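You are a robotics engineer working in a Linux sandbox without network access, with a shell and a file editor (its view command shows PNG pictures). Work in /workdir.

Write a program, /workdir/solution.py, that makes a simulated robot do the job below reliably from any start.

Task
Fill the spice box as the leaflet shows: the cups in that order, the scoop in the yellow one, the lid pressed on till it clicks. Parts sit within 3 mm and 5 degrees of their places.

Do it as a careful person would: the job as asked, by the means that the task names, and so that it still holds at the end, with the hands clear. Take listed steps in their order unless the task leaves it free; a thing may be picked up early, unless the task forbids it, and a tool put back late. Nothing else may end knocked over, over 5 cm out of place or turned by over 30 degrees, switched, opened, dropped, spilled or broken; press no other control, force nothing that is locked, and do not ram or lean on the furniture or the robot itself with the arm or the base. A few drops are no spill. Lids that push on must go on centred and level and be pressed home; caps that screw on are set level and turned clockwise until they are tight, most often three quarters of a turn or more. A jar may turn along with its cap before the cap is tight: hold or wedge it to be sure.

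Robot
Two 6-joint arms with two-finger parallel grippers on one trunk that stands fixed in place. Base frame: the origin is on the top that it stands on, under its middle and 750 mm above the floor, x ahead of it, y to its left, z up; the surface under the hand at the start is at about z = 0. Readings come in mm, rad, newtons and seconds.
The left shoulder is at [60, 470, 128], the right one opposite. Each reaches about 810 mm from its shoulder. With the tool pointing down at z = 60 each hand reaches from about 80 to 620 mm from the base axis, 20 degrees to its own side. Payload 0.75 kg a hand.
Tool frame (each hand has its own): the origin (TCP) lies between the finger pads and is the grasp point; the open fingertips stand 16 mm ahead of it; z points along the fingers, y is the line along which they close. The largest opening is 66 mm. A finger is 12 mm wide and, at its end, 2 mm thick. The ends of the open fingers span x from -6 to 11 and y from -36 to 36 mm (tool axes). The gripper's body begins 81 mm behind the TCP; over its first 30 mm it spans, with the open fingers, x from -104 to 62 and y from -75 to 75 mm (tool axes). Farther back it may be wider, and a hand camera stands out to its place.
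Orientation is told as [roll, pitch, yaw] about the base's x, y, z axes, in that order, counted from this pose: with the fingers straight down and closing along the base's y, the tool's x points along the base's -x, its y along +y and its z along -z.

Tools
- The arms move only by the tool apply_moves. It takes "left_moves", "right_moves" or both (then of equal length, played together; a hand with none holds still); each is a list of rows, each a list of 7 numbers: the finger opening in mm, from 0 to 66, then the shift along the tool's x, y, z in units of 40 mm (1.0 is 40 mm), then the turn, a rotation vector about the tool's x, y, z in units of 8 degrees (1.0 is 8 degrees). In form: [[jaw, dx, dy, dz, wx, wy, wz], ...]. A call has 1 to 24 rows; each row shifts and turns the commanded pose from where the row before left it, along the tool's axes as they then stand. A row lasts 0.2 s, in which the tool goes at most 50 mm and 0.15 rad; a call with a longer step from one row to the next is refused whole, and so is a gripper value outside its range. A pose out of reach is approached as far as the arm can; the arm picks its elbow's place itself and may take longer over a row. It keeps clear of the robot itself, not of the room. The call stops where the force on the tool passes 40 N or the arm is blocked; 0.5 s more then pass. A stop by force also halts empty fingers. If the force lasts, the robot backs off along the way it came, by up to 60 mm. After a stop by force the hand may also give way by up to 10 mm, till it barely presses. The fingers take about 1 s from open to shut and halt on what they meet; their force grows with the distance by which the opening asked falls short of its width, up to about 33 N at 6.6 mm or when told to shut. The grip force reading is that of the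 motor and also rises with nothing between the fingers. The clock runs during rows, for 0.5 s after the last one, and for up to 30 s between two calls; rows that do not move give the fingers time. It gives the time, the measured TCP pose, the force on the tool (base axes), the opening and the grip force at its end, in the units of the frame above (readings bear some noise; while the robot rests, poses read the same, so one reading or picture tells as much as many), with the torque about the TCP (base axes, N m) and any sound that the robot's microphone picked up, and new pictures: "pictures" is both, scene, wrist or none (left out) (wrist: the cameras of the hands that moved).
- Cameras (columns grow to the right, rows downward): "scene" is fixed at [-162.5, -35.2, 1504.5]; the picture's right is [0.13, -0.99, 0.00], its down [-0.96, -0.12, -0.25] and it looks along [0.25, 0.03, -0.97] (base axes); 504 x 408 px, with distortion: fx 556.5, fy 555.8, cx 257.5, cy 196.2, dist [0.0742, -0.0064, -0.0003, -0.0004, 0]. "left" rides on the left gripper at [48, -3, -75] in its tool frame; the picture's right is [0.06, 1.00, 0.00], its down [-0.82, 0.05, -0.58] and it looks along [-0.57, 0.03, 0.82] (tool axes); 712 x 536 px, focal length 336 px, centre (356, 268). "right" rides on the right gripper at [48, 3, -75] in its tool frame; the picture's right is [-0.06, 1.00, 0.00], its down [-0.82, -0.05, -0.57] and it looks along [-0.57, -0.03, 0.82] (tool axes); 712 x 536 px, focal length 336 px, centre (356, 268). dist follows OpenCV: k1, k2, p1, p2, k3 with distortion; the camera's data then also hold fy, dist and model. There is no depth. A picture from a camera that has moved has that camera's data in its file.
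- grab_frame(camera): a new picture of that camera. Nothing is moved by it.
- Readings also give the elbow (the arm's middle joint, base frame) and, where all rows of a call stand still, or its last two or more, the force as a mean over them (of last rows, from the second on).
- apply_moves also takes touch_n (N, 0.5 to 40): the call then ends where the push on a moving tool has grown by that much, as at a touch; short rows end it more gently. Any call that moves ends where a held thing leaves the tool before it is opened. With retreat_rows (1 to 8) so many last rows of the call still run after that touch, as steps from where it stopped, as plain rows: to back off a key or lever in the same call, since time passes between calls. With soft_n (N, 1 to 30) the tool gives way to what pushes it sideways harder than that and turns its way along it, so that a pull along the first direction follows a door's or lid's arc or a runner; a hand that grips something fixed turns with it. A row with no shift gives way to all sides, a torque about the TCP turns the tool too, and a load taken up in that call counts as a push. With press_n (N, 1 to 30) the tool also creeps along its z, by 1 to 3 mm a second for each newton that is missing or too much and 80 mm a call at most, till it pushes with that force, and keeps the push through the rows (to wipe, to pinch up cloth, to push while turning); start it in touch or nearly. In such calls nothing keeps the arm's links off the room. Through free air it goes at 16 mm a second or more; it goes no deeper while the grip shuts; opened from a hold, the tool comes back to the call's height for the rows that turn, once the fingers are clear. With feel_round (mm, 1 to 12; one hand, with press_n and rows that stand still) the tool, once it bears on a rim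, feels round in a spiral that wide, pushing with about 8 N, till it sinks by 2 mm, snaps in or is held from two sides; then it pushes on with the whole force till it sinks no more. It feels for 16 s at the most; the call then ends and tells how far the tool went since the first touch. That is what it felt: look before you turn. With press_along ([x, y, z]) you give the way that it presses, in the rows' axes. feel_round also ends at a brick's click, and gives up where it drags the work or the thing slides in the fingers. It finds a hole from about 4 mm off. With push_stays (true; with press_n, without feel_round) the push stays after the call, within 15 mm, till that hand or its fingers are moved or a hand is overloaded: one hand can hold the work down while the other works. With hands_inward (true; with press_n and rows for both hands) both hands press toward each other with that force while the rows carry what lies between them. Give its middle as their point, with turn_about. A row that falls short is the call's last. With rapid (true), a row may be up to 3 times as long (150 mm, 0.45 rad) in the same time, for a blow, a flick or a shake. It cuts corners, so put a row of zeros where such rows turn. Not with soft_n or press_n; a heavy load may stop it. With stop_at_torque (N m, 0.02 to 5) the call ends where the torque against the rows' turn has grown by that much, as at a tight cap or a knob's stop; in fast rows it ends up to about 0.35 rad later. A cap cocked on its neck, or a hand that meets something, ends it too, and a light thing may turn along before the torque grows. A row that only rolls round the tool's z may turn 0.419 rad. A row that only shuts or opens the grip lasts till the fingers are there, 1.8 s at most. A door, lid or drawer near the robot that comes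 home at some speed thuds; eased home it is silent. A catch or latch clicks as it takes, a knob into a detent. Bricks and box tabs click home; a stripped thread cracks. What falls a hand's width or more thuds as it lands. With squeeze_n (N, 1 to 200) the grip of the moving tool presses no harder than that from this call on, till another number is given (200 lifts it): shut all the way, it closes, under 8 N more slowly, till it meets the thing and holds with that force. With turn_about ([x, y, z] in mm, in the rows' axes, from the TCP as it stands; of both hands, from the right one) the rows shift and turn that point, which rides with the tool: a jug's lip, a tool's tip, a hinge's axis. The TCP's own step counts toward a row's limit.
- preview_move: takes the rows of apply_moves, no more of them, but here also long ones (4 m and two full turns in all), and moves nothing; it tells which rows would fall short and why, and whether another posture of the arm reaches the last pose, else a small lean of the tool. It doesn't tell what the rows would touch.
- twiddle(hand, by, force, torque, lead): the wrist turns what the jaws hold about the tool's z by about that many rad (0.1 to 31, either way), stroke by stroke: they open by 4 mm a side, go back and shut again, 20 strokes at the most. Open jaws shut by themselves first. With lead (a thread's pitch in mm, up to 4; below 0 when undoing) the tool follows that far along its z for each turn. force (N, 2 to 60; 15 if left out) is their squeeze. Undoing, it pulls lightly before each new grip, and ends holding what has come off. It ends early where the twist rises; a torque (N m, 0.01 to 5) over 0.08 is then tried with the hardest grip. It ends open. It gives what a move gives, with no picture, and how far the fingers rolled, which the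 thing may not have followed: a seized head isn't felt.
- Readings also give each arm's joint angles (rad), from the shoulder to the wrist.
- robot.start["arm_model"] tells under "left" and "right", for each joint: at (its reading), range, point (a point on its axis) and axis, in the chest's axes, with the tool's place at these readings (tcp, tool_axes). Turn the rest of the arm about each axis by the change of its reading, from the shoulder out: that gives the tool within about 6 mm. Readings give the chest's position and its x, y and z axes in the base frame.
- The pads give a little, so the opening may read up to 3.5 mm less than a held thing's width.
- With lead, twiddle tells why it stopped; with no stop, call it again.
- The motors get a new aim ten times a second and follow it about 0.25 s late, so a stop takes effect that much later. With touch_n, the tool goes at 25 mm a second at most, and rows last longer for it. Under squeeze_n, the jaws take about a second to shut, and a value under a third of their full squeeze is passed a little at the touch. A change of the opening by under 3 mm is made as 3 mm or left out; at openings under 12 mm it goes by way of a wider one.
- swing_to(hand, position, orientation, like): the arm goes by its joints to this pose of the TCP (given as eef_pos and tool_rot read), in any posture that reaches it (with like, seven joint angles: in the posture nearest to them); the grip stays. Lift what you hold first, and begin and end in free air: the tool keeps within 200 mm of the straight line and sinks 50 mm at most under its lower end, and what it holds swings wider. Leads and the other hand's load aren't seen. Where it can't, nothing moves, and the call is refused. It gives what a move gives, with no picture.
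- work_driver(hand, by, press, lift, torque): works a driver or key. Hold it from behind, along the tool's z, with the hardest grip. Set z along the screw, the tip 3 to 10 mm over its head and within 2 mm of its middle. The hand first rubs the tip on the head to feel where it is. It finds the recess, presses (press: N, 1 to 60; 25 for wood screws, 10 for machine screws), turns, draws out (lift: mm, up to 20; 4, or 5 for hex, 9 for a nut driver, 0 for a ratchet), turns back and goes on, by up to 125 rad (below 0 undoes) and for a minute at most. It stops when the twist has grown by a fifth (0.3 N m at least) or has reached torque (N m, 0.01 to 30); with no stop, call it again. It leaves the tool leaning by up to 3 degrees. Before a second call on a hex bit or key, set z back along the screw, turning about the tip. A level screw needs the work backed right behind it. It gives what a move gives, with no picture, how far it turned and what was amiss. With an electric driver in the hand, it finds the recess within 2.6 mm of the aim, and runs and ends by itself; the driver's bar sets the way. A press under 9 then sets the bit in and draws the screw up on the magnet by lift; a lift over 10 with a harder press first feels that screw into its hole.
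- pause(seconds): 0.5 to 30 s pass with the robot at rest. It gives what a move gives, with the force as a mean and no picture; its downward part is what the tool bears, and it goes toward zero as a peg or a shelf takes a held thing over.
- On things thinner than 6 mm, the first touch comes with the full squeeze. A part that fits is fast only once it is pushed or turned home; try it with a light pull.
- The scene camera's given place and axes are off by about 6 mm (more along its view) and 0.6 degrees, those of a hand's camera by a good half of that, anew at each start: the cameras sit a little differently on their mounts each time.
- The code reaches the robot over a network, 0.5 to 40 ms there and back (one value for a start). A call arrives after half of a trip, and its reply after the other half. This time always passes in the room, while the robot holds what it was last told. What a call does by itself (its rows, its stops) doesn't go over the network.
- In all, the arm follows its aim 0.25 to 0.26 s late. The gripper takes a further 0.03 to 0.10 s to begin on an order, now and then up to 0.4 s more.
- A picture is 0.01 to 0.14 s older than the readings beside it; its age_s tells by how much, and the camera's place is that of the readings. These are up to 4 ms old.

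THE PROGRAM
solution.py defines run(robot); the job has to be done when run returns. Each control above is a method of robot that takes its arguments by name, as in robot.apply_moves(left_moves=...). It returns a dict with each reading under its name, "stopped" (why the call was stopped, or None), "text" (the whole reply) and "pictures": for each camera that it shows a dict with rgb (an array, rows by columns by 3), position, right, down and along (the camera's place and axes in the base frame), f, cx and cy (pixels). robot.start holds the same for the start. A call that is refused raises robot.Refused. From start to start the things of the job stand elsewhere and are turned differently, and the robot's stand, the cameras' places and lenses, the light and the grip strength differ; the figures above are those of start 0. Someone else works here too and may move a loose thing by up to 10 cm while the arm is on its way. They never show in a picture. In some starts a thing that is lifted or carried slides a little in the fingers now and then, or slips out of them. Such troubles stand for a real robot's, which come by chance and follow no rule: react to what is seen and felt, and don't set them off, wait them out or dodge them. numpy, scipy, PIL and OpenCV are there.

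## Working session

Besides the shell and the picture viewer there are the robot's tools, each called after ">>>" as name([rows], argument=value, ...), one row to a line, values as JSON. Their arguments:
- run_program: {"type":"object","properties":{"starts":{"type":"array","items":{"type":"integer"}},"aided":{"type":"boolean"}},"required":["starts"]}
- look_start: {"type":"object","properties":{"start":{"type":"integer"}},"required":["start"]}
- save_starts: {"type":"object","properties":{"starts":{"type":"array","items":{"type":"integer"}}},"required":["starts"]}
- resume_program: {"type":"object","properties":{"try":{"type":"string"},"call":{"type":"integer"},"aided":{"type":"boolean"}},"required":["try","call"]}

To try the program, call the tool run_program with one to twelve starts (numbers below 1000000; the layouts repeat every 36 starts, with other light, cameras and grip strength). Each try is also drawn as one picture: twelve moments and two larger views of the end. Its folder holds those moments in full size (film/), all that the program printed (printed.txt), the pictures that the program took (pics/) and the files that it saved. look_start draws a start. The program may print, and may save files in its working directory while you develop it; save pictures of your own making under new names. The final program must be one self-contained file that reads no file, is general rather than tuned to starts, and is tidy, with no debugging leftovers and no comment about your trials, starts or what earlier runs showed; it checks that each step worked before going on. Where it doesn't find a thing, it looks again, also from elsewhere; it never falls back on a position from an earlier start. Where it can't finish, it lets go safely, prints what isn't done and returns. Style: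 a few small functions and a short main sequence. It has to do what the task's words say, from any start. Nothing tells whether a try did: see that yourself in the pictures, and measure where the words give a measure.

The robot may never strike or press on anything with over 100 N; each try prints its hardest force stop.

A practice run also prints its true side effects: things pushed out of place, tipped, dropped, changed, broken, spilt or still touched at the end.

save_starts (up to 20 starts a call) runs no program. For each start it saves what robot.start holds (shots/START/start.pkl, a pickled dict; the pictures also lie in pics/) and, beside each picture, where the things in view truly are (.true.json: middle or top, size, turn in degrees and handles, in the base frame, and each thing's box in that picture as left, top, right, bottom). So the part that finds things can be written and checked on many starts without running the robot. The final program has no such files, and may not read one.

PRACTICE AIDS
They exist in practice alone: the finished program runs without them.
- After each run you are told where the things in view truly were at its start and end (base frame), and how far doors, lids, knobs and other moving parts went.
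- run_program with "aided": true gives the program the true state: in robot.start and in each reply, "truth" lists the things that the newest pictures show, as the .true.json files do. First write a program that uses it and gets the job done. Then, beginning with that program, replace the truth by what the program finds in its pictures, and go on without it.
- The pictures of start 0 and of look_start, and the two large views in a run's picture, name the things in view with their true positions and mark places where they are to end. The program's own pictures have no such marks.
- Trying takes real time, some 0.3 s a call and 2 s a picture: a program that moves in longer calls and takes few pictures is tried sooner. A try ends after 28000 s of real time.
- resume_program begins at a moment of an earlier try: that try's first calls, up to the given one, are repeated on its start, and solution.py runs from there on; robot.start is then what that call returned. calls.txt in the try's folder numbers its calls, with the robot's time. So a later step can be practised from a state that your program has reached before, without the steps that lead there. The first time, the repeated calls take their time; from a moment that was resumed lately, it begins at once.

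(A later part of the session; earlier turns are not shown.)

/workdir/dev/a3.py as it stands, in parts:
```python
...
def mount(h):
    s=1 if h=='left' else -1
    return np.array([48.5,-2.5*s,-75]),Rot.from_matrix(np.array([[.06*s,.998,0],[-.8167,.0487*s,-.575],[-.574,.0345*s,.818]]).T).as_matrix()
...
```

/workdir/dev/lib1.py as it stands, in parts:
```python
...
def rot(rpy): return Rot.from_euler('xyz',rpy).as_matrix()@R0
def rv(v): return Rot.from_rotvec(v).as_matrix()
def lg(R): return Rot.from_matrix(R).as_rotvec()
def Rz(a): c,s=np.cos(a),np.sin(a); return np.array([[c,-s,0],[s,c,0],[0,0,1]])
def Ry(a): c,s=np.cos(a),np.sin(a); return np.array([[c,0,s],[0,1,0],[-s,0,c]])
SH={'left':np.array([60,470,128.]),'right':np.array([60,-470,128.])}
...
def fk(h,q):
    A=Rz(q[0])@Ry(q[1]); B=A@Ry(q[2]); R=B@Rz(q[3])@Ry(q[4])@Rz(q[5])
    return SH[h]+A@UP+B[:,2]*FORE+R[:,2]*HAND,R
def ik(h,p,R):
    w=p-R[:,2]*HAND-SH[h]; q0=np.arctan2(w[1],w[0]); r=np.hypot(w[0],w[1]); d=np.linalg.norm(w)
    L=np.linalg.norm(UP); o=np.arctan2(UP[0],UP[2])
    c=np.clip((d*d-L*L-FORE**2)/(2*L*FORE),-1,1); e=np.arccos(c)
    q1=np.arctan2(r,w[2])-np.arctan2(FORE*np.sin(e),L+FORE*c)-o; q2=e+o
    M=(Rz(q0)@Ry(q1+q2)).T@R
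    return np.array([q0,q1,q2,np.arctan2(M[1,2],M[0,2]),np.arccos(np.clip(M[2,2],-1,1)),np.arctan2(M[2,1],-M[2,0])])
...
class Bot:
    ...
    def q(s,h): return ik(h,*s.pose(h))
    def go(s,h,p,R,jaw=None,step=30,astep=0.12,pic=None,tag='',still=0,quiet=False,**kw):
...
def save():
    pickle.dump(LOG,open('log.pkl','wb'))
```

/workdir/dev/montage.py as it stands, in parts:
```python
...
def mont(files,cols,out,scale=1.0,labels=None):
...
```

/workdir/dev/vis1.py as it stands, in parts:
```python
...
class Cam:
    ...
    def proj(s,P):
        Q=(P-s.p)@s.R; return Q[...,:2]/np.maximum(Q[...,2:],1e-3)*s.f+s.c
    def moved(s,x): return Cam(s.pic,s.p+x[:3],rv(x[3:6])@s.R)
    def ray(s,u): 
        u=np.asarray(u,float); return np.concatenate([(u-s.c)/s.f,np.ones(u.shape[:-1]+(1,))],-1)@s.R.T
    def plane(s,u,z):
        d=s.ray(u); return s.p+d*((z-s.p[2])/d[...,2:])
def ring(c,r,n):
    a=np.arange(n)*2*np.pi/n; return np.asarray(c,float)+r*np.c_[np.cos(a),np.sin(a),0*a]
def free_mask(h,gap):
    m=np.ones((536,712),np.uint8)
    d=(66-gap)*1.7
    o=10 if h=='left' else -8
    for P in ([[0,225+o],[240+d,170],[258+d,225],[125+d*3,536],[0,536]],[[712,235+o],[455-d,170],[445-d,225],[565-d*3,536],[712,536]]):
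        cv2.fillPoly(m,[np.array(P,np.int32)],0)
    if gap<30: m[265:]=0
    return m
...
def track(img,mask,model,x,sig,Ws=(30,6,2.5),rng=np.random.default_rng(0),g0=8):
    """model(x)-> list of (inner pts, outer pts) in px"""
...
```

View /workdir/dev/a.png

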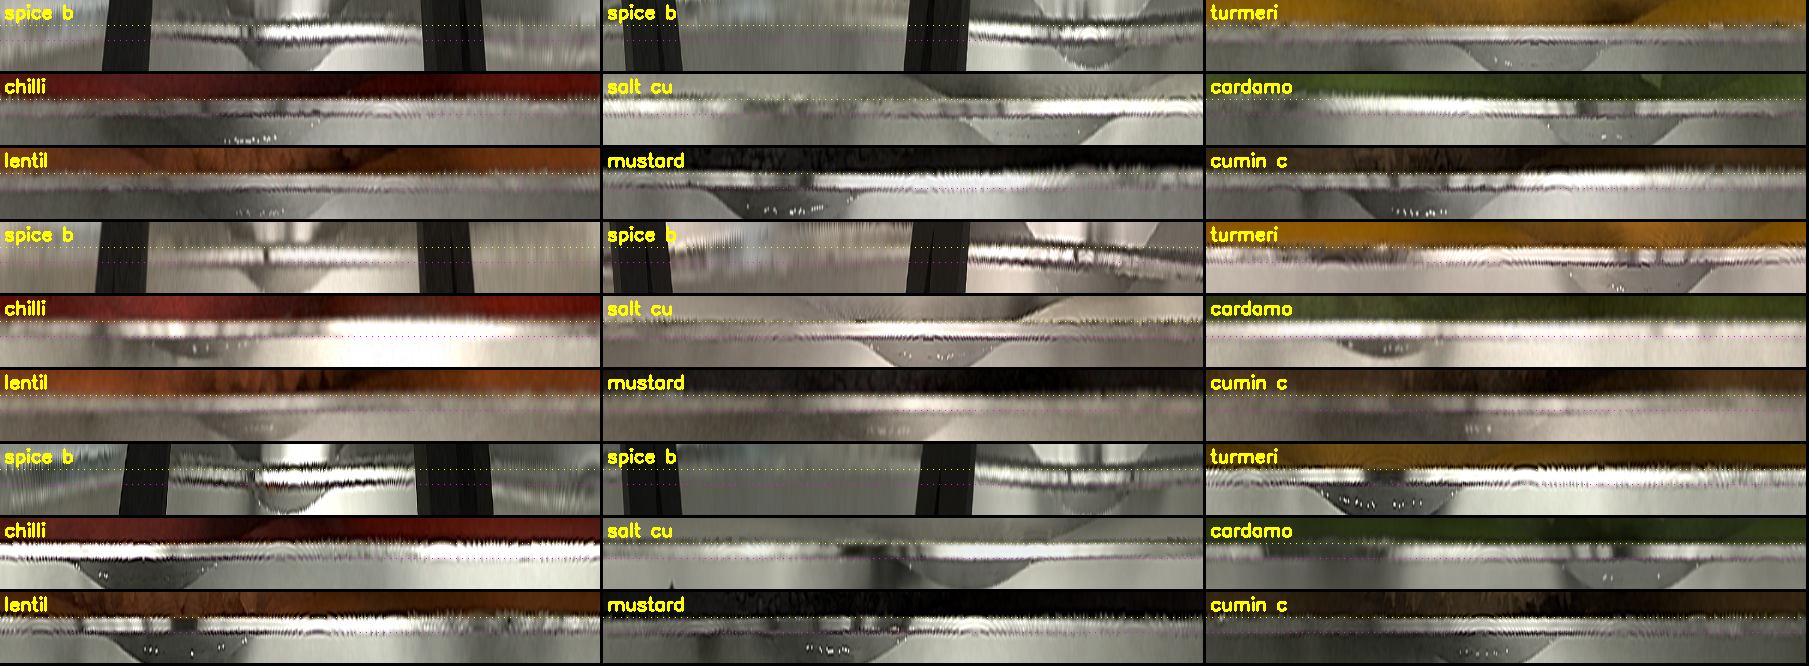

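```bash
cd /workdir; cat > dev/a4.py <<'E'
import sys,pickle; sys.path.insert(0,'dev')
from vis1 import *
from scipy.optimize import least_squares
exec(open('dev/a3.py').read().split('for run in')[0])
for run,h in (('006_start1','right'),('006_start1','left'),('006_start14','right')):
    print(run,h)
    for rn,tag,hh,r,x,sc,obj,(ok,res) in F:
        if rn!=run or hh!=h: continue
        pic=r['pictures'][h]; c=Cam(pic); mp,mR=mount(h)
        Rt=c.R@mR.T; pt=c.p-Rt@mp; q=ik(h,pt,Rt)
        c2=c.moved(x); R2=c2.R@mR.T; p2=c2.p-R2@mp
        k=np.cumsum([0]+[60 if o[2][0]<50 else 140 for o in obj]); nv=sum(ok[a:b].sum()>25 for a,b in zip(k,k[1:]))
        if nv<2: continue
        A=Rz(q[0]).T
        print(tag[:6],nv,'%.2f %.2f'%(sc,np.sqrt(np.average(res[0]**2,weights=res[1]))),'q',q.round(2),'dp(arm)',(A@(p2-pt)).round(1),'dr',np.degrees(A@lg(R2@Rt.T)).round(1),'dq',np.degrees(ik(h,p2,R2)-q).round(1))
E
python3 dev/a4.py
```

```text
006_start1 right
box 2 0.71 0.32 q [ 1.03  0.61  0.95 -0.    1.57 -0.97] dp(arm) [-7.  -2.7 -0.7] dr [ 1.7  1.7 -2. ] dq [-0.9 -0.3  0.8  1.7  1.2  1. ]
box 2 0.73 0.24 q [ 1.1   0.55  1.11 -0.    1.5  -0.  ] dp(arm) [-5.5 -2.3 -2. ] dr [ 2.8  1.9 -2.3] dq [-1.4  0.3 -0.   2.8  1.6  0.7]
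006_start1 left
survey 3 0.61 0.40 q [-0.73 -0.13  1.57 -0.01  1.69 -0.73] dp(arm) [ 1.5  7.5 -0.1] dr [ 5.3 -1.5  4. ] dq [-2.  -0.6  0.8  5.5 -1.4 -5.4]
survey 3 0.70 0.30 q [-1.37 -0.33  1.78  0.01  1.69 -1.37] dp(arm) [ 7.3 11.7  1.9] dr [ 4.2 -0.3  4. ] dq [-0.7  1.3 -1.4  4.3  0.  -4.2]
survey 2 0.69 0.23 q [-1.   -0.33  1.78  0.    1.69 -1.  ] dp(arm) [ 5.3  7.2 -0. ] dr [ 5.7 -0.8  4.1] dq [-2.8  0.6 -0.3  5.8 -0.6 -6.2]
survey 2 0.76 0.19 q [-0.48  0.16  1.22 -0.01  1.75 -0.48] dp(arm) [3.6 7.  0.5] dr [ 4.8 -0.8  4.3] dq [-1.4  0.3 -0.4  4.9 -0.5 -4.8]
box 2 0.74 0.21 q [-1.05  0.36  1.46 -0.    1.31  0.  ] dp(arm) [ 8.5  3.9 -0.9] dr [ 4.8 -1.2  1.8] dq [-1.6  1.  -1.2  5.1 -0.7 -4.7]
box 2 0.67 0.24 q [-1.06  0.37  1.38  0.    1.41 -0.01] dp(arm) [ 7.3  3.7 -1.5] dr [ 5.2 -2.1  2.2] dq [-1.8  0.2  0.2  5.4 -2.1 -5.1]
chilli 2 0.74 0.27 q [-1.05 -0.52  2.53 -0.    1.12  1.2 ] dp(arm) [14.1  4.3  1.2] dr [ 4.4 -0.3  1.3] dq [-3.4  3.1 -2.2  5.  -0.8 -6.9]
cardam 2 0.69 0.20 q [-1.32 -0.1   2.16  0.01  1.07 -1.2 ] dp(arm) [ 4.9  6.  -0.6] dr [ 5.  -1.3  0.8] dq [-2.2  0.3  0.   5.9 -1.2 -5.9]
lentil 2 0.70 0.26 q [-0.7   0.41  1.46 -0.01  1.26  1.21] dp(arm) [11.1 -2.9 -0.7] dr [ 4.6 -0.   2.1] dq [-2.3  2.3 -3.4  4.9  1.4 -5.7]
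cumin  2 0.67 0.27 q [-0.26 -0.52  2.53 -0.02  1.12  0.03] dp(arm) [6.6 8.4 2. ] dr [ 5.8 -0.7  1.5] dq [-3.8  0.9 -0.9  6.6 -0.3 -8. ]
006_start14 right
survey 2 0.81 0.16 q [ 1.   -0.33  1.77 -0.01  1.7   1.  ] dp(arm) [ 3.3 -2.4  8. ] dr [-0.9  0.5  1.3] dq [ 0.1  1.1 -2.5 -0.9  1.9 -1.4]
box 3 0.71 0.28 q [ 1.02  0.61  0.95 -0.01  1.57 -0.98] dp(arm) [2.6 1.1 1.6] dr [-0.8 -1.1  0.8] dq [ 0.4 -0.4  0.4 -0.8 -1.1 -0.4]
box 3 0.72 0.31 q [ 1.09  0.98  0.28 -0.01  1.88 -2.71] dp(arm) [2.5 6.2 3. ] dr [-0.6 -1.1  0.8] dq [ 0.8 -1.   1.5 -0.6 -1.6 -0.2]
salt c 3 0.68 0.27 q [ 1.43  0.26  1.69 -0.01  1.19  0.01] dp(arm) [3.  1.3 3.3] dr [-1.5 -1.   1.7] dq [ 0.9 -0.3 -0.2 -1.6 -0.5 -0.2]
cardam 2 0.66 0.31 q [ 1.12  0.16  1.83 -0.01  1.14 -0.  ] dp(arm) [2.3 0.6 1.9] dr [-1.2 -1.   1.7] dq [ 0.7 -0.3  0.1 -1.3 -0.7 -0.4]
cardam 3 0.68 0.23 q [ 1.12  0.16  1.83 -0.01  1.14 -1.2 ] dp(arm) [5.7 1.5 2.3] dr [-0.9 -0.6  1.7] dq [ 0.7  0.4 -1.1 -0.9  0.  -0.7]
```

```bash
cd /workdir; cat > dev/e4.py <<'E'
def run(robot):
    b=Bot(robot); rng=np.random.default_rng(0)
    T={t['name']:np.array(t['centre']) for t in robot.start['truth']}
    B=T['spice box']
    b.go('right',[300,-350,250],rot([0,0,0]),quiet=True)
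    b.go('left',[300,300,250],rot([0,0,0]),quiet=True)
    for h,s in (('left',1),('right',-1)):
        # backlash probe
        q0=ik(h,np.array([200,s*120,200.]),rot([0,0,0]))
        for j in range(6):
            for sg in (1,-1):
                d=np.eye(6)[j]*sg*0.08
                b.go(h,*fk(h,q0+d),quiet=True)
                b.go(h,*fk(h,q0),pic='wrist',tag=f'bl{j}{sg}',still=3,quiet=True)
        for k in range(40):
            while True:
                p=np.array([rng.uniform(100,380),s*rng.uniform(-20,330),rng.uniform(130,260)])
                if 230<np.hypot(*(p-SH[h])[:2])<540 and np.hypot(*p[:2])>200: break
            az=ik(h,p,rot([0,0,0]))[0]
            yaw=az+np.clip(np.angle(np.exp(1j*(np.arctan2(s*120-p[1],260-p[0])+rng.normal()*0.5-az))),-2.4,2.4)
            p0,Ra=b.cmd[h]; y0=ik(h,p0,Ra); y0=y0[0]-y0[5]
            if abs(y0-yaw)>2.5: b.go(h,(p+p0)/2,rot([0,0,(yaw+y0)/2]),quiet=True)
            b.go(h,p,rot([0,0,yaw]),quiet=True)
            q=ik(h,p,rot([0,0,yaw]))+rng.choice([-1,1],6)*[.04,.05,.05,.06,.06,.06]
            q[2]=max(q[2],.45)
            b.go(h,*fk(h,q),pic='wrist',tag='rand',still=3,quiet=True)
        b.go(h,[300,s*350,250],rot([0,0,0]),quiet=True)
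    save()
E
cat dev/lib1.py dev/e4.py > solution.py
```

```text
(no output)
```

>>> run_program(starts=[1,14], aided=true)

```text
start 1: the program ran to its end; ended at 465 s after 225 calls; force stops 0; side effects: none; picture: runs/007_start1/film.png
truly, at the start (base frame, mm): turmeric cup middle [96.0, -241.0, 20.0], turned -155.0 degrees; chilli cup middle [148.0, 317.0, 20.0], turned 1.0 degrees; salt cup middle [372.0, -365.0, 20.0], turned 90.0 degrees; cardamom cup middle [132.0, 183.0, 20.0], turned 6.0 degrees; lentil cup middle [414.0, 173.0, 20.0], turned 117.0 degrees; mustard cup middle [372.0, 393.0, 20.0], turned 96.0 degrees; cumin cup middle [230.0, 422.0, 20.0], turned 95.0 degrees; spice scoop middle [205.0, -295.0, 5.0], turned 169.0 degrees; spice box lid middle [359.0, -205.0, 18.0], turned -102.0 degrees; spice box middle [310.0, 25.0, 23.0], turned -90.0 degrees; spice box leaflet middle [584.0, 25.0, 133.0], turned -90.0 degrees; rice tin middle [231.0, -490.0, 23.0], turned -90.0 degrees; stew tin middle [361.0, -500.0, 23.0], turned -90.0 degrees
truly, at the end (base frame, mm): turmeric cup middle [96.0, -241.0, 20.0], turned -155.0 degrees; chilli cup middle [148.0, 317.0, 20.0], turned 1.0 degrees; salt cup middle [372.0, -365.0, 20.0], turned 90.0 degrees; cardamom cup middle [132.0, 183.0, 20.0], turned 6.0 degrees; lentil cup middle [414.0, 173.0, 20.0], turned 117.0 degrees; mustard cup middle [372.0, 393.0, 20.0], turned 96.0 degrees; cumin cup middle [230.0, 422.0, 20.0], turned 95.0 degrees; spice scoop middle [205.0, -295.0, 5.0], turned 169.0 degrees; spice box lid middle [359.0, -205.0, 18.0], turned -102.0 degrees; rice tin middle [231.0, -490.0, 23.0], turned -90.0 degrees; pan lid middle [570.0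, 485.0, 106.0], turned -94.0 degrees; stew tin middle [361.0, -500.0, 23.0], turned -90.0 degrees; clear tub middle [570.0, 485.0, 50.0], turned -94.0 degrees; tiffin carrier middle [237.0, -630.0, 70.0], turned -90.0 degrees; tiffin lid middle [483.0, -555.0, 18.0], turned -90.0 degrees; dal tin middle [376.0, -630.0, 23.0], turned -90.0 degrees
NOTE left hand out of reach, approached as far as the arm can row 13 (row 13: the arm is stretched; short by 8.0 mm and 0.07 rad)

start 14: the program ran to its end; ended at 463 s after 225 calls; force stops 0; side effects: none; picture: runs/007_start14/film.png
truly, at the start (base frame, mm): turmeric cup middle [398.0, -348.0, 20.0], turned 180.0 degrees; chilli cup middle [275.0, 312.0, 20.0], turned -178.0 degrees; salt cup middle [116.0, -59.0, 20.0], turned -6.0 degrees; cardamom cup middle [225.0, -126.0, 20.0], turned -169.0 degrees; lentil cup middle [432.0, 252.0, 20.0], turned -19.0 degrees; mustard cup middle [159.0, 124.0, 20.0], turned -12.0 degrees; cumin cup middle [252.0, 202.0, 20.0], turned 84.0 degrees; spice scoop middle [147.0, -252.0, 5.0], turned 6.0 degrees; spice box lid middle [385.0, -210.0, 18.0], turned -90.0 degrees; spice box middle [310.0, 25.0, 23.0], turned -90.0 degrees; spice box leaflet middle [584.0, 25.0, 133.0], turned -90.0 degrees; stew tin middle [361.0, -500.0, 23.0], turned -90.0 degrees; rice tin middle [231.0, -490.0, 23.0], turned -90.0 degrees; tiffin lid middle [483.0, -555.0, 18.0], turned -90.0 degrees
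truly, at the end (base frame, mm): turmeric cup middle [398.0, -348.0, 20.0], turned 180.0 degrees; chilli cup middle [275.0, 312.0, 20.0], turned -178.0 degrees; salt cup middle [116.0, -59.0, 20.0], turned -6.0 degrees; cardamom cup middle [225.0, -126.0, 20.0], turned -169.0 degrees; lentil cup middle [432.0, 252.0, 20.0], turned -19.0 degrees; mustard cup middle [159.0, 124.0, 20.0], turned -12.0 degrees; cumin cup middle [252.0, 202.0, 20.0], turned 84.0 degrees; spice scoop middle [147.0, -252.0, 5.0], turned 6.0 degrees; spice box lid middle [385.0, -210.0, 18.0], turned -90.0 degrees; rice tin middle [231.0, -490.0, 23.0], turned -90.0 degrees; stew tin middle [361.0, -500.0, 23.0], turned -90.0 degrees; pan lid middle [570.0, 485.0, 106.0], turned -94.0 degrees; clear tub middle [570.0, 485.0, 50.0], turned -94.0 degrees; tiffin carrier middle [237.0, -630.0, 70.0], turned -90.0 degrees; tiffin lid middle [483.0, -555.0, 18.0], turned -90.0 degrees; dal tin middle [376.0, -630.0, 23.0], turned -90.0 degrees
NOTE left hand out of reach, approached as far as the arm can row 13 (row 13: the arm is stretched; short by 8.0 mm and 0.087 rad)
```

```bash
cd /workdir; cat > dev/a5.py <<'E'
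import sys,pickle; sys.path.insert(0,'dev')
from vis1 import *; from montage import *
RIM={'cup':(26.5,28,40),'spice box':(87.5,89,46)}
out=[]
for run in sys.argv[1:]:
  L=pickle.load(open(f'runs/{run}/log.pkl','rb')); prev=None; dq={'left':np.zeros(6),'right':np.zeros(6)}
  for tag,r in L[1:]:
    h=r['hand']; q=ik(h,np.array(r[h+'_eef_pos']),rot(r[h+'_tool_rot'])); last=prev; prev=q
    if not r['pictures']: continue
    pic=r['pictures'][h]; cam=Cam(pic); img=pic['rgb'].astype(np.float32); mask=free_mask(h,r[h+'_finger_gap'])
    obj=[(t['name'],np.array(t['centre'][:2]+[RIM[k][2]]),RIM[k]) for t in r['truth'] for k in RIM if t['name'].endswith(k) and 'lid' not in k]
    obj=[o for o in obj if ((o[1]-cam.p)@cam.R[:,2])>0.55*np.linalg.norm(o[1]-cam.p) and (cam.p[2]-40)>0.4*np.linalg.norm(o[1]-cam.p)]
    if not obj: continue
    p0,Ra=fk(h,q)
    def camq(x):
        p,R=fk(h,q+x); return Cam(pic,p+R@Ra.T@(cam.p-p0),R@Ra.T@cam.R)
    def model(x):
        c=camq(x); return [(c.proj(ring(p,a,n)),c.proj(ring(p,b,n))) for _,p,(a,b,z) in obj for n in [60 if a<50 else 140]]
    x,sc,ok,res=track(img,mask,model,dq[h],[.02,.02,.02,.04,.03,.04],Ws=(45,15,2.5))
    if res is None or sc<.55: continue
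    if ok.sum()>150: dq[h]=dq[h]*.5+x*.5
    c=camq(x); E=[]
    for name,p,(a,b,z) in obj:
        n=60 if a<50 else 140
        m1=lambda y:[(cc.proj(ring(p,a,n)),cc.proj(ring(p,b,n))) for cc in [Cam(pic,p+rv([y[3],y[4],0])@(c.p+y[:3]-p),rv([y[3],y[4],0])@c.R)]]
        y,s1,ok1,r1=track(img,mask,m1,np.zeros(5),[2,2,3,.02,.02],Ws=(6,2.5))
        if r1 is None or s1<.55 or ok1.sum()<n*.4: continue
        w=np.sqrt(r1[1]); g=w>.4
        E.append((name,p,ring([0,0,0],1,n)[ok1][g],r1[2][g],r1[3][g],w[g]))
    pic={k:v for k,v in pic.items() if k!='rgb'}
    if E: out.append((run,tag,h,pic,q,np.sign(q-last),E,r[h+'_force']))
pickle.dump(out,open('dev/edges.pkl','wb'))
E
python3 dev/a5.py 007_start1 007_start14
cat > dev/a6.py <<'E'
import sys,pickle; sys.path.insert(0,'dev')
from vis1 import *
from scipy.optimize import least_squares
F=pickle.load(open('dev/edges.pkl','rb'))
def mount(h):
    s=1 if h=='left' else -1
    return np.array([48.5,-2.5*s,-75]),Rot.from_matrix(np.array([[.06*s,.998,0],[-.8167,.0487*s,-.575],[-.574,.0345*s,.818]]).T).as_matrix()
for run in sorted({f[0] for f in F}):
  for h in('left','right'):
    mp,mR=mount(h); D=[]
    for rn,tag,hh,pic,q,sg,E,Fo in F:
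        if rn==run and hh==h:
            c=Cam(pic); Rt=c.R@mR.T; D.append((ik(h,c.p-Rt@mp,Rt),sg,pic,E,tag))
    for kind in ('off','bl','bl+grav','bl+grav+scale','bl+grav+scale+link'):
        def resid(x,split=False):
            o=[]
            for q,sg,pic,E,tag in D:
                dq=x[:6].copy(); s1=np.sin(q[1]+.2); s2=np.sin(q[1]+q[2])
                if 'bl' in kind: dq+=x[12:18]*sg
                if 'grav' in kind: dq[1]+=x[18]*s1+x[19]*s2; dq[2]+=x[20]*s2
                if 'scale' in kind: dq+=x[21:27]*np.sin(q)+x[27:33]*np.cos(q)
                p,R=fk(h,q+dq)
                if 'link' in kind: p=p+100*(x[33]*R[:,2]+x[34]*(Rz(q[0])@Ry(q[1]))[:,2]+x[35]*(Rz(q[0])@Ry(q[1]+q[2]))[:,2]+x[36:39])
                c=Cam(pic,p+R@(mp+x[6:9]),R@rv(x[9:12])@mR)
                o.append(np.concatenate([((c.proj(P+A*(27.25+x[39] if 'cup' in n else 88.25+x[40]))-U)*N).sum(1)[::3] for n,P,A,U,N,w in E]))
            if split: return o
            return np.r_[np.concatenate(o)*.5,x[:6]/.05,x[6:9]/3,x[9:12]/.006,x[12:39]/.03,x[39:]]
        x=least_squares(resid,np.zeros(41),x_scale='jac',loss='soft_l1',max_nfev=6).x
        e=np.array([np.sqrt((a**2).mean()) for a in resid(x,True)])
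        print(run,h,kind,len(D),'med %.2f max %.2f'%(np.median(e),e.max()),'dq',np.degrees(x[:6]).round(1),'mt',x[6:9].round(1),np.degrees(x[9:12]).round(1),'r',x[39:],'bl',np.degrees(x[12:18]))
        if 'link' in kind: print('     ',np.degrees(x[18:21]),np.degrees(x[21:27]),np.degrees(x[27:33]),100*x[33:39])
E
time python3 dev/a6.py
```

```text
007_start1 left off 51 med 15.93 max 21.91 dq [ 0.6 -0.1 -0.1  0.6 -0.1 -0.5] mt [-0.3  1.4 -0.2] [-0.3 -0.  -0.5] r [-0.29  0.72] bl [-0. -0.  0. -0. -0.  0.]
007_start1 left bl 51 med 16.09 max 21.23 dq [ 0.5 -0.1 -0.1  0.5 -0.1 -0.5] mt [-0.3  1.4 -0.2] [-0.3 -0.  -0.5] r [-0.29  0.71] bl [-0.06 -0.05  0.02  0.11 -0.   -0.01]
007_start1 left bl+grav 51 med 16.04 max 21.04 dq [ 0.6 -0.1 -0.1  0.5 -0.1 -0.5] mt [-0.3  1.4 -0.1] [-0.3 -0.  -0.4] r [-0.28  0.68] bl [-0.06 -0.06  0.02  0.1  -0.   -0.01]
007_start1 left bl+grav+scale 51 med 13.00 max 18.58 dq [ 0.3 -0.1 -0.1  0.3 -0.1 -0.4] mt [-0.3  1.1 -0. ] [-0.2 -0.  -0.4] r [-0.21  0.5 ] bl [-0.03 -0.05  0.02  0.06  0.   -0.01]
007_start1 left bl+grav+scale+link 51 med 11.96 max 17.50 dq [ 0.3 -0.1 -0.1  0.3 -0.1 -0.4] mt [-0.3  1.  -0. ] [-0.2 -0.  -0.4] r [-0.2   0.41] bl [-0.03 -0.04  0.02  0.05 -0.   -0.01]
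      [-0.14 -0.06 -0.06] [-0.41  0.04 -0.06  0.75 -0.08 -0.11] [ 0.35 -0.05  0.1   0.3  -0.33 -0.16] [-0.03 -0.09  0.7   3.44  0.15  0.1 ]
007_start1 right off 48 med 6.33 max 11.78 dq [-0.   0.2  0.2  0.2  0.4  0.3] mt [ 0.3 -0.8  0.4] [0.1 0.  0.3] r [ 0.12 -0.58] bl [ 0.  0. -0.  0. -0. -0.]
007_start1 right bl 48 med 6.29 max 11.45 dq [-0.   0.2  0.2  0.2  0.4  0.3] mt [ 0.3 -0.8  0.4] [0.1 0.  0.3] r [ 0.12 -0.58] bl [ 0.01  0.09 -0.    0.    0.04  0.03]
007_start1 right bl+grav 48 med 6.21 max 11.34 dq [-0.   0.1  0.2  0.2  0.3  0.3] mt [ 0.1 -0.7  0. ] [0.1 0.  0.3] r [ 0.1  -0.56] bl [ 0.02  0.08 -0.02  0.01  0.02  0.03]
007_start1 right bl+grav+scale 48 med 5.11 max 8.96 dq [-0.   0.1  0.1  0.2  0.2  0.3] mt [-0.  -0.6 -0. ] [ 0.1 -0.   0.3] r [ 0.03 -0.43] bl [ 0.01  0.07 -0.01  0.01  0.02  0.03]
007_start1 right bl+grav+scale+link 48 med 5.14 max 8.99 dq [-0.   0.1  0.1  0.2  0.2  0.3] mt [-0.1 -0.6  0.1] [ 0.1 -0.   0.3] r [-0.06 -0.3 ] bl [ 0.02  0.07 -0.02  0.    0.02  0.03]
      [0.24 0.07 0.11] [-0.05 -0.04  0.11  0.54  0.2   0.15] [-0.03  0.07 -0.04  0.17  0.17  0.21] [ 0.06 -0.19 -1.8  -0.86 -0.96 -0.01]
007_start14 left off 52 med 3.79 max 6.71 dq [0.1 0.  0.  0.3 0.  0. ] mt [ 0.6 -0.1  0.4] [0.  0.1 0. ] r [-0.08 -0.34] bl [ 0. -0.  0.  0.  0.  0.]
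007_start14 left bl 52 med 3.69 max 7.16 dq [0.1 0.  0.  0.3 0.  0. ] mt [ 0.6 -0.1  0.4] [0.  0.1 0. ] r [-0.08 -0.34] bl [-0.01 -0.03 -0.    0.05  0.01 -0.01]
007_start14 left bl+grav 52 med 3.73 max 7.14 dq [0.1 0.  0.  0.3 0.  0. ] mt [ 0.6 -0.1  0.3] [0.  0.1 0. ] r [-0.08 -0.33] bl [-0.01 -0.03 -0.    0.05  0.01 -0.01]
007_start14 left bl+grav+scale 52 med 3.16 max 6.13 dq [0.1 0.  0.  0.2 0.  0.1] mt [ 0.5 -0.1  0.2] [0.  0.1 0.1] r [-0.06 -0.33] bl [-0.01 -0.02 -0.    0.02  0.01 -0.01]
007_start14 left bl+grav+scale+link 52 med 3.26 max 5.82 dq [0.1 0.  0.  0.2 0.  0.1] mt [ 0.5 -0.1  0.2] [0.  0.1 0.1] r [-0.06 -0.32] bl [-0.01 -0.02 -0.    0.02  0.01 -0.01]
      [-0.01  0.02  0.01] [-0.05 -0.12  0.01  0.61  0.01 -0.  ] [ 0.18  0.02 -0.05  0.17  0.06  0.03] [ 0.16 -0.1  -0.06  0.31  0.44 -0.15]
007_start14 right off 51 med 2.49 max 5.58 dq [ 0.  -0.1 -0.1 -0.1 -0.2 -0.2] mt [ 0.  -0.1 -0.6] [ 0.  -0.  -0.1] r [-0.07 -0.42] bl [ 0.  0. -0.  0. -0. -0.]
007_start14 right bl 51 med 2.49 max 5.63 dq [ 0.  -0.1 -0.1 -0.1 -0.2 -0.2] mt [ 0.  -0.1 -0.5] [ 0.  -0.  -0.1] r [-0.06 -0.41] bl [-0.01 -0.08 -0.03  0.02 -0.02  0.05]
007_start14 right bl+grav 51 med 2.46 max 5.39 dq [ 0.  -0.1 -0.1 -0.1 -0.1 -0.2] mt [ 0.1 -0.2 -0.3] [ 0.   0.  -0.1] r [-0.05 -0.44] bl [-0.01 -0.07 -0.02  0.02 -0.02  0.05]
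007_start14 right bl+grav+scale 51 med 2.24 max 5.03 dq [ 0.  -0.1 -0.1 -0.1 -0.1 -0.2] mt [ 0.1 -0.2 -0.2] [ 0.   0.  -0.1] r [-0.06 -0.47] bl [-0.01 -0.06 -0.01  0.01 -0.02  0.04]
007_start14 right bl+grav+scale+link 51 med 2.17 max 4.93 dq [ 0.  -0.1 -0.1 -0.1 -0.1 -0.2] mt [ 0.2 -0.2 -0.1] [ 0.1  0.  -0.1] r [-0.06 -0.54] bl [-0.01 -0.06 -0.01  0.01 -0.02  0.04]
      [ 0.   -0.05 -0.05] [ 0.03  0.19 -0.05  0.25 -0.08 -0.1 ] [ 0.02 -0.05  0.1  -0.09 -0.12 -0.19] [-0.14  0.25  0.47  0.3   0.24  0.12]
real	0m39.939s
user	0m48.525s
sys	0m0.202s
```

```bash
cd /workdir; python3 - <<'E'
s=open('dev/a6.py').read()
s=s.replace("        x=least_squares(resid,np.zeros(41),x_scale='jac',loss='soft_l1',max_nfev=6).x\n","""        if kind=='off': x=np.zeros(41)
        for it in range(3):
            r=resid(x); J=np.array([(resid(x+np.eye(41)[k]*1e-5)-r)/1e-5 for k in range(41)]).T; d=0*x
            for _ in range(6):
                w=1/np.sqrt(1+((r+J@d)/.5)**2); w[-41:]=1; d=-np.linalg.solve((J.T*w)@J,(J.T*w)@r)
            x=x+d
""")
open('dev/a6.py','w').write(s)
E
time python3 dev/a6.py
```

```text
007_start1 left off 51 med 1.17 max 2.70 dq [-2.3  0.9 -0.7  4.9 -0.7 -5.6] mt [-4.5  2.7 -0.5] [-0.3 -0.  -0.1] r [-0.39 -1.06] bl [0. 0. 0. 0. 0. 0.]
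007_start1 left bl 51 med 1.17 max 2.61 dq [-2.3  0.9 -0.6  4.9 -0.8 -5.6] mt [-4.4  2.8 -0.9] [-0.3 -0.  -0.1] r [-0.4  -1.05] bl [-0.02 -0.01 -0.01  0.02  0.01  0.01]
007_start1 left bl+grav 51 med 1.09 max 2.60 dq [-2.3 -0.2 -0.3  4.9 -0.8 -5.6] mt [-4.3  2.7 -1.1] [-0.3 -0.1 -0.1] r [-0.4  -1.07] bl [-0.02 -0.01 -0.01  0.02  0.01  0.02]
007_start1 left bl+grav+scale 51 med 0.97 max 2.76 dq [-3.4  0.9 -0.4  3.5  1.7 -5.6] mt [-4.   2.9 -3.4] [-0.3 -0.  -0.1] r [-0.4  -1.13] bl [-0.02 -0.03 -0.    0.   -0.    0.01]
007_start1 left bl+grav+scale+link 51 med 0.70 max 1.17 dq [-1.8 -0.4 -0.3  3.6 -0.2 -5. ] mt [-3.2  4.2 -0.3] [-0.3 -0.1 -0.1] r [-0.42 -1.05] bl [-0.01  0.02  0.    0.   -0.01 -0.  ]
      [0.04 0.52 0.44] [-0.09 -0.01 -0.19  0.18 -0.61  0.06] [ 0.19  0.21  0.16  1.42 -0.02  0.04] [-0.29  0.51  0.41 -3.36 -5.4  -1.3 ]
007_start1 right off 48 med 0.95 max 4.93 dq [-1.5  0.1  0.1  2.2  1.3  0.3] mt [-0.7 -0.8  3.1] [-0.3  0.   0. ] r [-0.33 -1.02] bl [0. 0. 0. 0. 0. 0.]
007_start1 right bl 48 med 0.96 max 4.51 dq [-1.5  0.1  0.1  2.2  1.3  0.3] mt [-0.8 -0.8  3.4] [-0.3  0.   0. ] r [-0.33 -1.01] bl [ 0.01  0.01  0.01 -0.03  0.01  0.01]
007_start1 right bl+grav 48 med 0.98 max 4.69 dq [-1.5  0.1 -1.3  2.1  1.4  0.3] mt [-0.6 -0.8  3.5] [-0.3 -0.   0. ] r [-0.34 -1.  ] bl [ 0.01  0.02  0.01 -0.03  0.02  0.01]
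007_start1 right bl+grav+scale 48 med 0.93 max 4.74 dq [-2.8 -0.7 -1.4  1.5  1.   0.3] mt [-0.4 -0.6  4.6] [-0.3 -0.   0. ] r [-0.36 -1.05] bl [ 0.02  0.01  0.   -0.02  0.01  0.01]
007_start1 right bl+grav+scale+link 48 med 0.49 max 1.43 dq [ 0.1 -0.5  0.   1.7  1.3  1.5] mt [-0.8  2.2  2.5] [-0.1  0.  -0. ] r [-0.24 -1.01] bl [ 0.   -0.01 -0.   -0.01 -0.02  0.03]
      [-0.04  0.2  -0.13] [-0.5  -0.11  0.23 -0.03  0.08 -0.02] [-0.2   0.36  0.17  0.64  0.06 -0.05] [ 2.46  0.89  0.38  7.4  -4.77 -0.11]
007_start14 left off 52 med 0.50 max 0.93 dq [-0.6  0.  -0.   1.5  0.1 -0.4] mt [ 4.  -1.3 -1.7] [-0.  -0.1  0. ] r [-0.26 -1.02] bl [0. 0. 0. 0. 0. 0.]
007_start14 left bl 52 med 0.50 max 0.94 dq [-0.6  0.  -0.   1.5  0.1 -0.4] mt [ 4.  -1.3 -1.7] [-0.  -0.1  0. ] r [-0.26 -1.02] bl [-0.   -0.    0.   -0.    0.    0.01]
007_start14 left bl+grav 52 med 0.48 max 0.94 dq [-0.6 -0.8  0.5  1.5  0.1 -0.4] mt [ 3.9 -1.2 -1.4] [-0.  -0.1  0. ] r [-0.26 -1.02] bl [-0.01  0.    0.   -0.    0.    0.01]
007_start14 left bl+grav+scale 52 med 0.46 max 0.90 dq [-0.7 -0.8  0.2  1.1  0.4 -0.4] mt [ 3.8 -1.2 -2. ] [ 0.  -0.1  0. ] r [-0.25 -0.99] bl [-0.    0.    0.   -0.    0.    0.01]
007_start14 left bl+grav+scale+link 52 med 0.44 max 0.90 dq [-0.4 -0.5 -0.2  1.2 -0.  -0.3] mt [ 3.9 -0.9 -0.8] [ 0.  -0.1  0. ] r [-0.25 -1.  ] bl [-0.    0.01  0.01 -0.    0.01 -0.  ]
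      [-0.04  0.73  0.01] [-0.02 -0.07 -0.13  0.03  0.16 -0.  ] [-0.04  0.13  0.03  0.33  0.12 -0.02] [-0.82  0.2   0.18 -2.01  0.72  0.02]
007_start14 right off 51 med 0.74 max 4.32 dq [ 0.9 -0.3 -0.  -1.2 -0.6 -0.3] mt [ 0.6 -1.8  0.8] [ 0.1 -0.2  0. ] r [-0.24 -1.  ] bl [0. 0. 0. 0. 0. 0.]
007_start14 right bl 51 med 0.74 max 4.13 dq [ 0.9 -0.3 -0.  -1.1 -0.6 -0.3] mt [ 0.6 -1.7  1.2] [ 0.2 -0.2  0. ] r [-0.25 -1.02] bl [-0.   -0.03  0.   -0.   -0.02 -0.  ]
007_start14 right bl+grav 51 med 0.71 max 3.97 dq [ 0.9 -2.2  0.5 -1.1 -0.6 -0.3] mt [ 0.2 -1.5  1. ] [ 0.2 -0.1  0. ] r [-0.25 -1.02] bl [ 0.   -0.02 -0.   -0.01 -0.02  0.01]
007_start14 right bl+grav+scale 51 med 0.70 max 3.78 dq [ 1.8 -1.  -0.  -0.6  0.6 -0.3] mt [-0.1 -1.6 -0.3] [ 0.2 -0.1  0. ] r [-0.26 -0.98] bl [-0.01 -0.02 -0.   -0.   -0.02 -0.  ]
007_start14 right bl+grav+scale+link 51 med 0.48 max 0.87 dq [ 0.2 -1.1  0.  -0.8 -0.4 -0.8] mt [ 0.4 -2.7  0.1] [ 0.1 -0.1  0. ] r [-0.27 -1.02] bl [ 0.   -0.01 -0.01  0.   -0.01  0.  ]
      [ 0.1   0.81 -0.24] [ 0.19  0.12  0.18 -0.1  -0.27  0.07] [-0.16 -0.08 -0.19 -0.44 -0.21 -0.05] [ 0.1  -1.37 -1.09 -3.88  3.14  0.45]
real	0m19.435s
user	0m25.247s
sys	0m0.118s
```

```bash
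cd /workdir; cat > dev/a7.py <<'E'
import sys,pickle; sys.path.insert(0,'dev')
from vis1 import *
F=pickle.load(open('dev/edges.pkl','rb'))
def mount(h):
    s=1 if h=='left' else -1
    return np.array([48.5,-2.5*s,-75]),Rot.from_matrix(np.array([[.06*s,.998,0],[-.8167,.0487*s,-.575],[-.574,.0345*s,.818]]).T).as_matrix()
NM=['turmeric cup','chilli cup','salt cup','cardamom cup','lentil cup','mustard cup','cumin cup','spice box']
for run in sorted({f[0] for f in F}):
  for h in('left','right'):
    mp,mR=mount(h); D=[]
    for rn,tag,hh,pic,q,sg,E,Fo in F:
        if rn==run and hh==h:
            c=Cam(pic); Rt=c.R@mR.T; D.append((ik(h,c.p-Rt@mp,Rt),sg,pic,E,tag))
    N0=48
    for kind in ('shift','shift+grav','shift+grav+link','shift+grav+tilt'):
        def resid(x,split=False):
            o=[]
            for q,sg,pic,E,tag in D:
                dq=x[:6].copy(); s1=np.sin(q[1]+.2); s2=np.sin(q[1]+q[2])
                if 'grav' in kind: dq[1]+=x[18]*s1+x[19]*s2; dq[2]+=x[20]*s2
                p,R=fk(h,q+dq); p=p+100*x[12:15]
                if 'link' in kind: p=p+100*(x[15]*R[:,2]+x[16]*(Rz(q[0])@Ry(q[1]))[:,2]+x[17]*(Rz(q[0])@Ry(q[1]+q[2]))[:,2])
                if 'tilt' in kind: A=rv([x[21],x[22],0]); p=SH[h]+A@(p-SH[h]); R=A@R
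                c=Cam(pic,p+R@(mp+x[6:9]),R@rv(x[9:12])@mR)
                o.append(np.concatenate([((c.proj(P+np.r_[.3*x[32+2*NM.index(n):][:2],0 if 'cup' in n else x[29]]+A*(27+x[30] if 'cup' in n else 87.25+x[31]))-U)*N).sum(1)[::3] for n,P,A,U,N,w in E]))
            if split: return o
            return np.r_[np.concatenate(o)*.5,x[:6]/.05,x[6:9]/3,x[9:12]/.006,x[12:29]/.05,x[29:]]
        if kind=='shift': x=np.zeros(N0)
        for it in range(3):
            r=resid(x); J=np.array([(resid(x+np.eye(N0)[k]*1e-5)-r)/1e-5 for k in range(N0)]).T; d=0*x
            for _ in range(6):
                w=1/np.sqrt(1+((r+J@d)/.5)**2); w[-N0:]=1; d=-np.linalg.solve((J.T*w)@J,(J.T*w)@r)
            x=x+d
        e=np.array([np.sqrt((a**2).mean()) for a in resid(x,True)])
        print(run[4:],h[0],kind[-5:],'med %.2f max %.2f'%(np.median(e),e.max()),'dq',np.degrees(x[:6]).round(1),'mt',x[6:9].round(1),np.degrees(x[9:12]).round(1),'sh',(100*x[12:18]).round(1),np.degrees(x[18:23]).round(1),'z,r',x[29:32])
E
time python3 dev/a7.py
```

```text
start1 l shift med 0.66 max 1.24 dq [-1.6  0.6 -0.5  5.  -0.6 -4.9] mt [-3.1  4.1 -0.2] [-0.3 -0.1 -0.1] sh [-3.6 -4.9 -1.1  0.   0.   0. ] [0. 0. 0. 0. 0.] z,r [-0.93 -0.15  0.07]
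start1 l +grav med 0.66 max 1.37 dq [-1.6 -1.1  0.2  5.  -0.5 -5. ] mt [-3.2  4.1 -0. ] [-0.3 -0.1 -0.1] sh [-3.4 -5.1 -1.3  0.   0.   0. ] [ 0.1  1.7 -0.7  0.   0. ] z,r [-0.82 -0.16  0.  ]
start1 l +link med 0.65 max 1.36 dq [-1.6 -1.1 -0.   5.  -0.6 -4.9] mt [-3.2  4.1  0. ] [-0.3 -0.1 -0.1] sh [-3.4 -5.3 -0.5  0.1 -0.6  0.4] [ 0.2  1.5 -0.3  0.   0. ] z,r [-0.84 -0.18 -0.  ]
start1 l +tilt med 0.62 max 1.08 dq [-1.5 -0.3 -0.1  4.9 -0.6 -4.9] mt [-2.8  4.2  0.8] [-0.3 -0.2 -0.1] sh [-3.6 -5.7 -0.5  0.   0.   0. ] [ 0.1  0.4 -0.4  0.5 -0.1] z,r [-1.18 -0.13  0.02]
start1 r shift med 0.52 max 1.23 dq [-0.5 -0.   0.2  2.3  1.4  1.4] mt [-0.6  2.2  3.1] [-0.1 -0.  -0. ] sh [ 7.4 -3.7 -1.2  0.   0.   0. ] [0. 0. 0. 0. 0.] z,r [-0.98 -0.01 -0.01]
start1 r +grav med 0.50 max 1.33 dq [-0.5  0.1 -0.5  2.3  1.4  1.5] mt [-0.6  2.2  3.3] [-0.1 -0.  -0. ] sh [ 7.6 -3.6 -1.   0.   0.   0. ] [ 0.1 -0.2  0.8  0.   0. ] z,r [-0.88 -0.02 -0.02]
start1 r +link med 0.46 max 1.35 dq [-0.5 -0.3 -0.5  2.3  1.4  1.5] mt [-0.7  2.2  0.9] [-0.1 -0.  -0. ] sh [ 7.5 -3.8 -0.7  2.5  0.1  1.1] [0.2 0.  1.  0.  0. ] z,r [-1.03 -0.02  0.02]
start1 r +tilt med 0.45 max 1.33 dq [-0.6 -0.3 -0.2  2.4  1.4  1.4] mt [-0.8  1.9  3.5] [-0.1  0.  -0. ] sh [ 6.9 -3.5 -1.   0.   0.   0. ] [ 0.1  0.3  0.4 -0.  -0.2] z,r [-0.73 -0.03 -0.03]
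start14 l shift med 0.37 max 0.59 dq [-0.4  0.1 -0.1  1.5  0.1 -0.3] mt [ 3.8 -0.8 -1.6] [ 0. -0.  0.] sh [-1.4  0.1  0.1  0.   0.   0. ] [0. 0. 0. 0. 0.] z,r [-0.65 -0.03  0.18]
start14 l +grav med 0.38 max 0.59 dq [-0.4  0.1 -0.1  1.5  0.1 -0.3] mt [ 3.8 -0.8 -1.7] [ 0.  -0.1  0. ] sh [-1.6  0.3  0.2  0.   0.   0. ] [-0.1  0.1 -0.   0.   0. ] z,r [-0.69 -0.02  0.21]
start14 l +link med 0.38 max 0.59 dq [-0.4 -0.1 -0.1  1.5  0.1 -0.3] mt [ 3.8 -0.8 -0.4] [ 0.  -0.1  0. ] sh [-1.6  0.3  0.2 -1.2  0.1  0.3] [-0.   0.2  0.   0.   0. ] z,r [-0.7  -0.02  0.23]
start14 l +tilt med 0.38 max 0.60 dq [-0.4  0.1 -0.2  1.5  0.1 -0.3] mt [ 3.9 -0.8 -1.6] [ 0.  -0.1  0. ] sh [-1.6  0.2  0.3  0.   0.   0. ] [-0.1  0.  -0.   0.1  0. ] z,r [-0.7  -0.02  0.21]
start14 r shift med 0.42 max 0.81 dq [ 0.2 -0.2 -0.2 -1.2 -0.6 -0.8] mt [ 0.5 -2.8  0. ] [ 0.1 -0.1  0. ] sh [-5.5  1.7 -0.8  0.   0.   0. ] [0. 0. 0. 0. 0.] z,r [-0.48 -0.02  0.11]
start14 r +grav med 0.44 max 0.82 dq [ 0.3 -1.2 -0.  -1.2 -0.6 -0.8] mt [ 0.5 -2.7  0.2] [ 0.1 -0.1  0. ] sh [-5.3  1.7 -0.6  0.   0.   0. ] [ 0.   1.1 -0.2  0.   0. ] z,r [-0.43 -0.03  0.07]
start14 r +link med 0.44 max 0.83 dq [ 0.3 -1.3 -0.1 -1.2 -0.6 -0.8] mt [ 0.5 -2.7  0.1] [ 0.1 -0.1  0. ] sh [-5.2  1.8 -0.4  0.1 -0.3  0.2] [ 0.1  1.  -0.   0.   0. ] z,r [-0.42 -0.04  0.06]
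start14 r +tilt med 0.38 max 0.78 dq [ 0.3 -1.  -0.1 -1.3 -0.6 -0.8] mt [ 0.7 -2.6  0. ] [ 0.1 -0.2  0. ] sh [-4.6  1.8 -0.3  0.   0.   0. ] [ 0.   0.7 -0.  -0.1  0.3] z,r [-0.68 -0.04  0.03]
real	0m21.398s
user	0m26.198s
sys	0m0.127s
```

```bash
cd /workdir; cat > dev/calib7.py <<'E'
import sys,pickle; sys.path.insert(0,'dev')
from vis1 import *; from montage import *
def mount(h):
    s=1 if h=='left' else -1
    return np.array([48.5,-2.5*s,-75]),Rot.from_matrix(np.array([[.06*s,.998,0],[-.8167,.0487*s,-.575],[-.574,.0345*s,.818]]).T).as_matrix()
CAL={(1,'left'):([-1.6,.6,-.5,5,-.6,-4.9],[-3.1,4.1,-.2],[-.3,-.1,-.1],[-3.6,-4.9,-1.1]),(1,'right'):([-.5,0,.2,2.3,1.4,1.4],[-.6,2.2,3.1],[-.1,0,0],[7.4,-3.7,-1.2]),
(14,'left'):([-.4,.1,-.1,1.5,.1,-.3],[3.8,-.8,-1.6],[0,0,0],[-1.4,.1,.1]),(14,'right'):([.2,-.2,-.2,-1.2,-.6,-.8],[.5,-2.8,0],[.1,-.1,0],[-5.5,1.7,-.8])}
def cal(st,h,pic):
    dq,mt,mr,sh=CAL[st,h]; mp,mR=mount(h); c=Cam(pic); Rt=c.R@mR.T; q=ik(h,c.p-Rt@mp,Rt)
    p,R=fk(h,q+np.radians(dq)); return Cam(pic,p+sh+R@(mp+mt),R@rv(np.radians(mr))@mR)
def views(run,st):
    L=pickle.load(open(f'runs/{run}/log.pkl','rb'))
    return [(t,r['hand'],cal(st,r['hand'],r['pictures'][r['hand']])) for t,r in L[1:] if r['pictures']]
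def rect(c,o,u,v,nu,nv):
    P=np.array(o,float)+np.arange(nu)[None,:,None]*np.array(u)+np.arange(nv)[:,None,None]*np.array(v)
    U=c.proj(P).astype(np.float32); return cv2.remap(c.pic['rgb'][...,::-1].copy(),U[...,0],U[...,1],cv2.INTER_CUBIC)
E
python3 -c "
exec(open('dev/calib7.py').read())
V=views('004_start1',1)
print([(t,h,c.p.round()) for t,h,c in V])
ims=[]
for k in (0,1,4,5): ims.append(V[k][2].pic['rgb'][...,::-1])
# leaflet corners
for k,us in ((0,[(711-195/1.3,535-486/1.3),(711-779/1.3,535-545/1.3)]),(1,[(711-(1204-926)/1.3,535-555/1.3)]),(4,[(711-(1253-926)/1.3,535-(1195-697)/1.3)]),(3,[(711-802/1.3,535-(1212-697)/1.3)])):
    print(k,V[k][2].plane(us,0))
c=V[1][2]; u=(711-(1247-926)/1.3,535-103/1.3); d=c.ray(u); print('top-left at z=265',c.plane(u,265), 'at y=235',c.p+d*(235-c.p[1])/d[1])
V2=views('006_start1',1)
ims=[]
for t,h,c in V2[:4]: ims.append(rect(c,[750,800,0],[0,-1.5,0],[-1.5,0,0],500,520))
mont(ims,4,'dev/a.png')
"
```

```text
[('leaf', 'left', array([254.,  13., 245.])), ('leaf', 'left', array([306., 106., 240.])), ('leaf', 'left', array([301., -39., 248.])), ('leaf', 'left', array([320., -43., 160.])), ('leaf', 'left', array([325., 156., 171.])), ('box', 'left', array([250.,  59., 203.])), ('cup', 'left', array([ 88., 215., 169.])), ('cup', 'left', array([ 72., 218., 145.])), ('scoop', 'right', array([ 161., -292.,  161.])), ('scoop', 'right', array([ 161., -291.,  116.])), ('scoop', 'right', array([ 196., -346.,  112.])), ('lid', 'right', array([ 312., -204.,  191.])), ('lid', 'right', array([ 278., -203.,  137.]))]
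0 [[ 493.29  235.95    0.  ]
 [ 493.49 -191.74    0.  ]]
1 [[491.22 237.57   0.  ]]
4 [[490.57 236.73   0.  ]]
3 [[ 492.04 -190.52    0.  ]]
top-left at z=265 [660.17 242.83 265.  ] at y=235 [639.97 235.   263.58]
```

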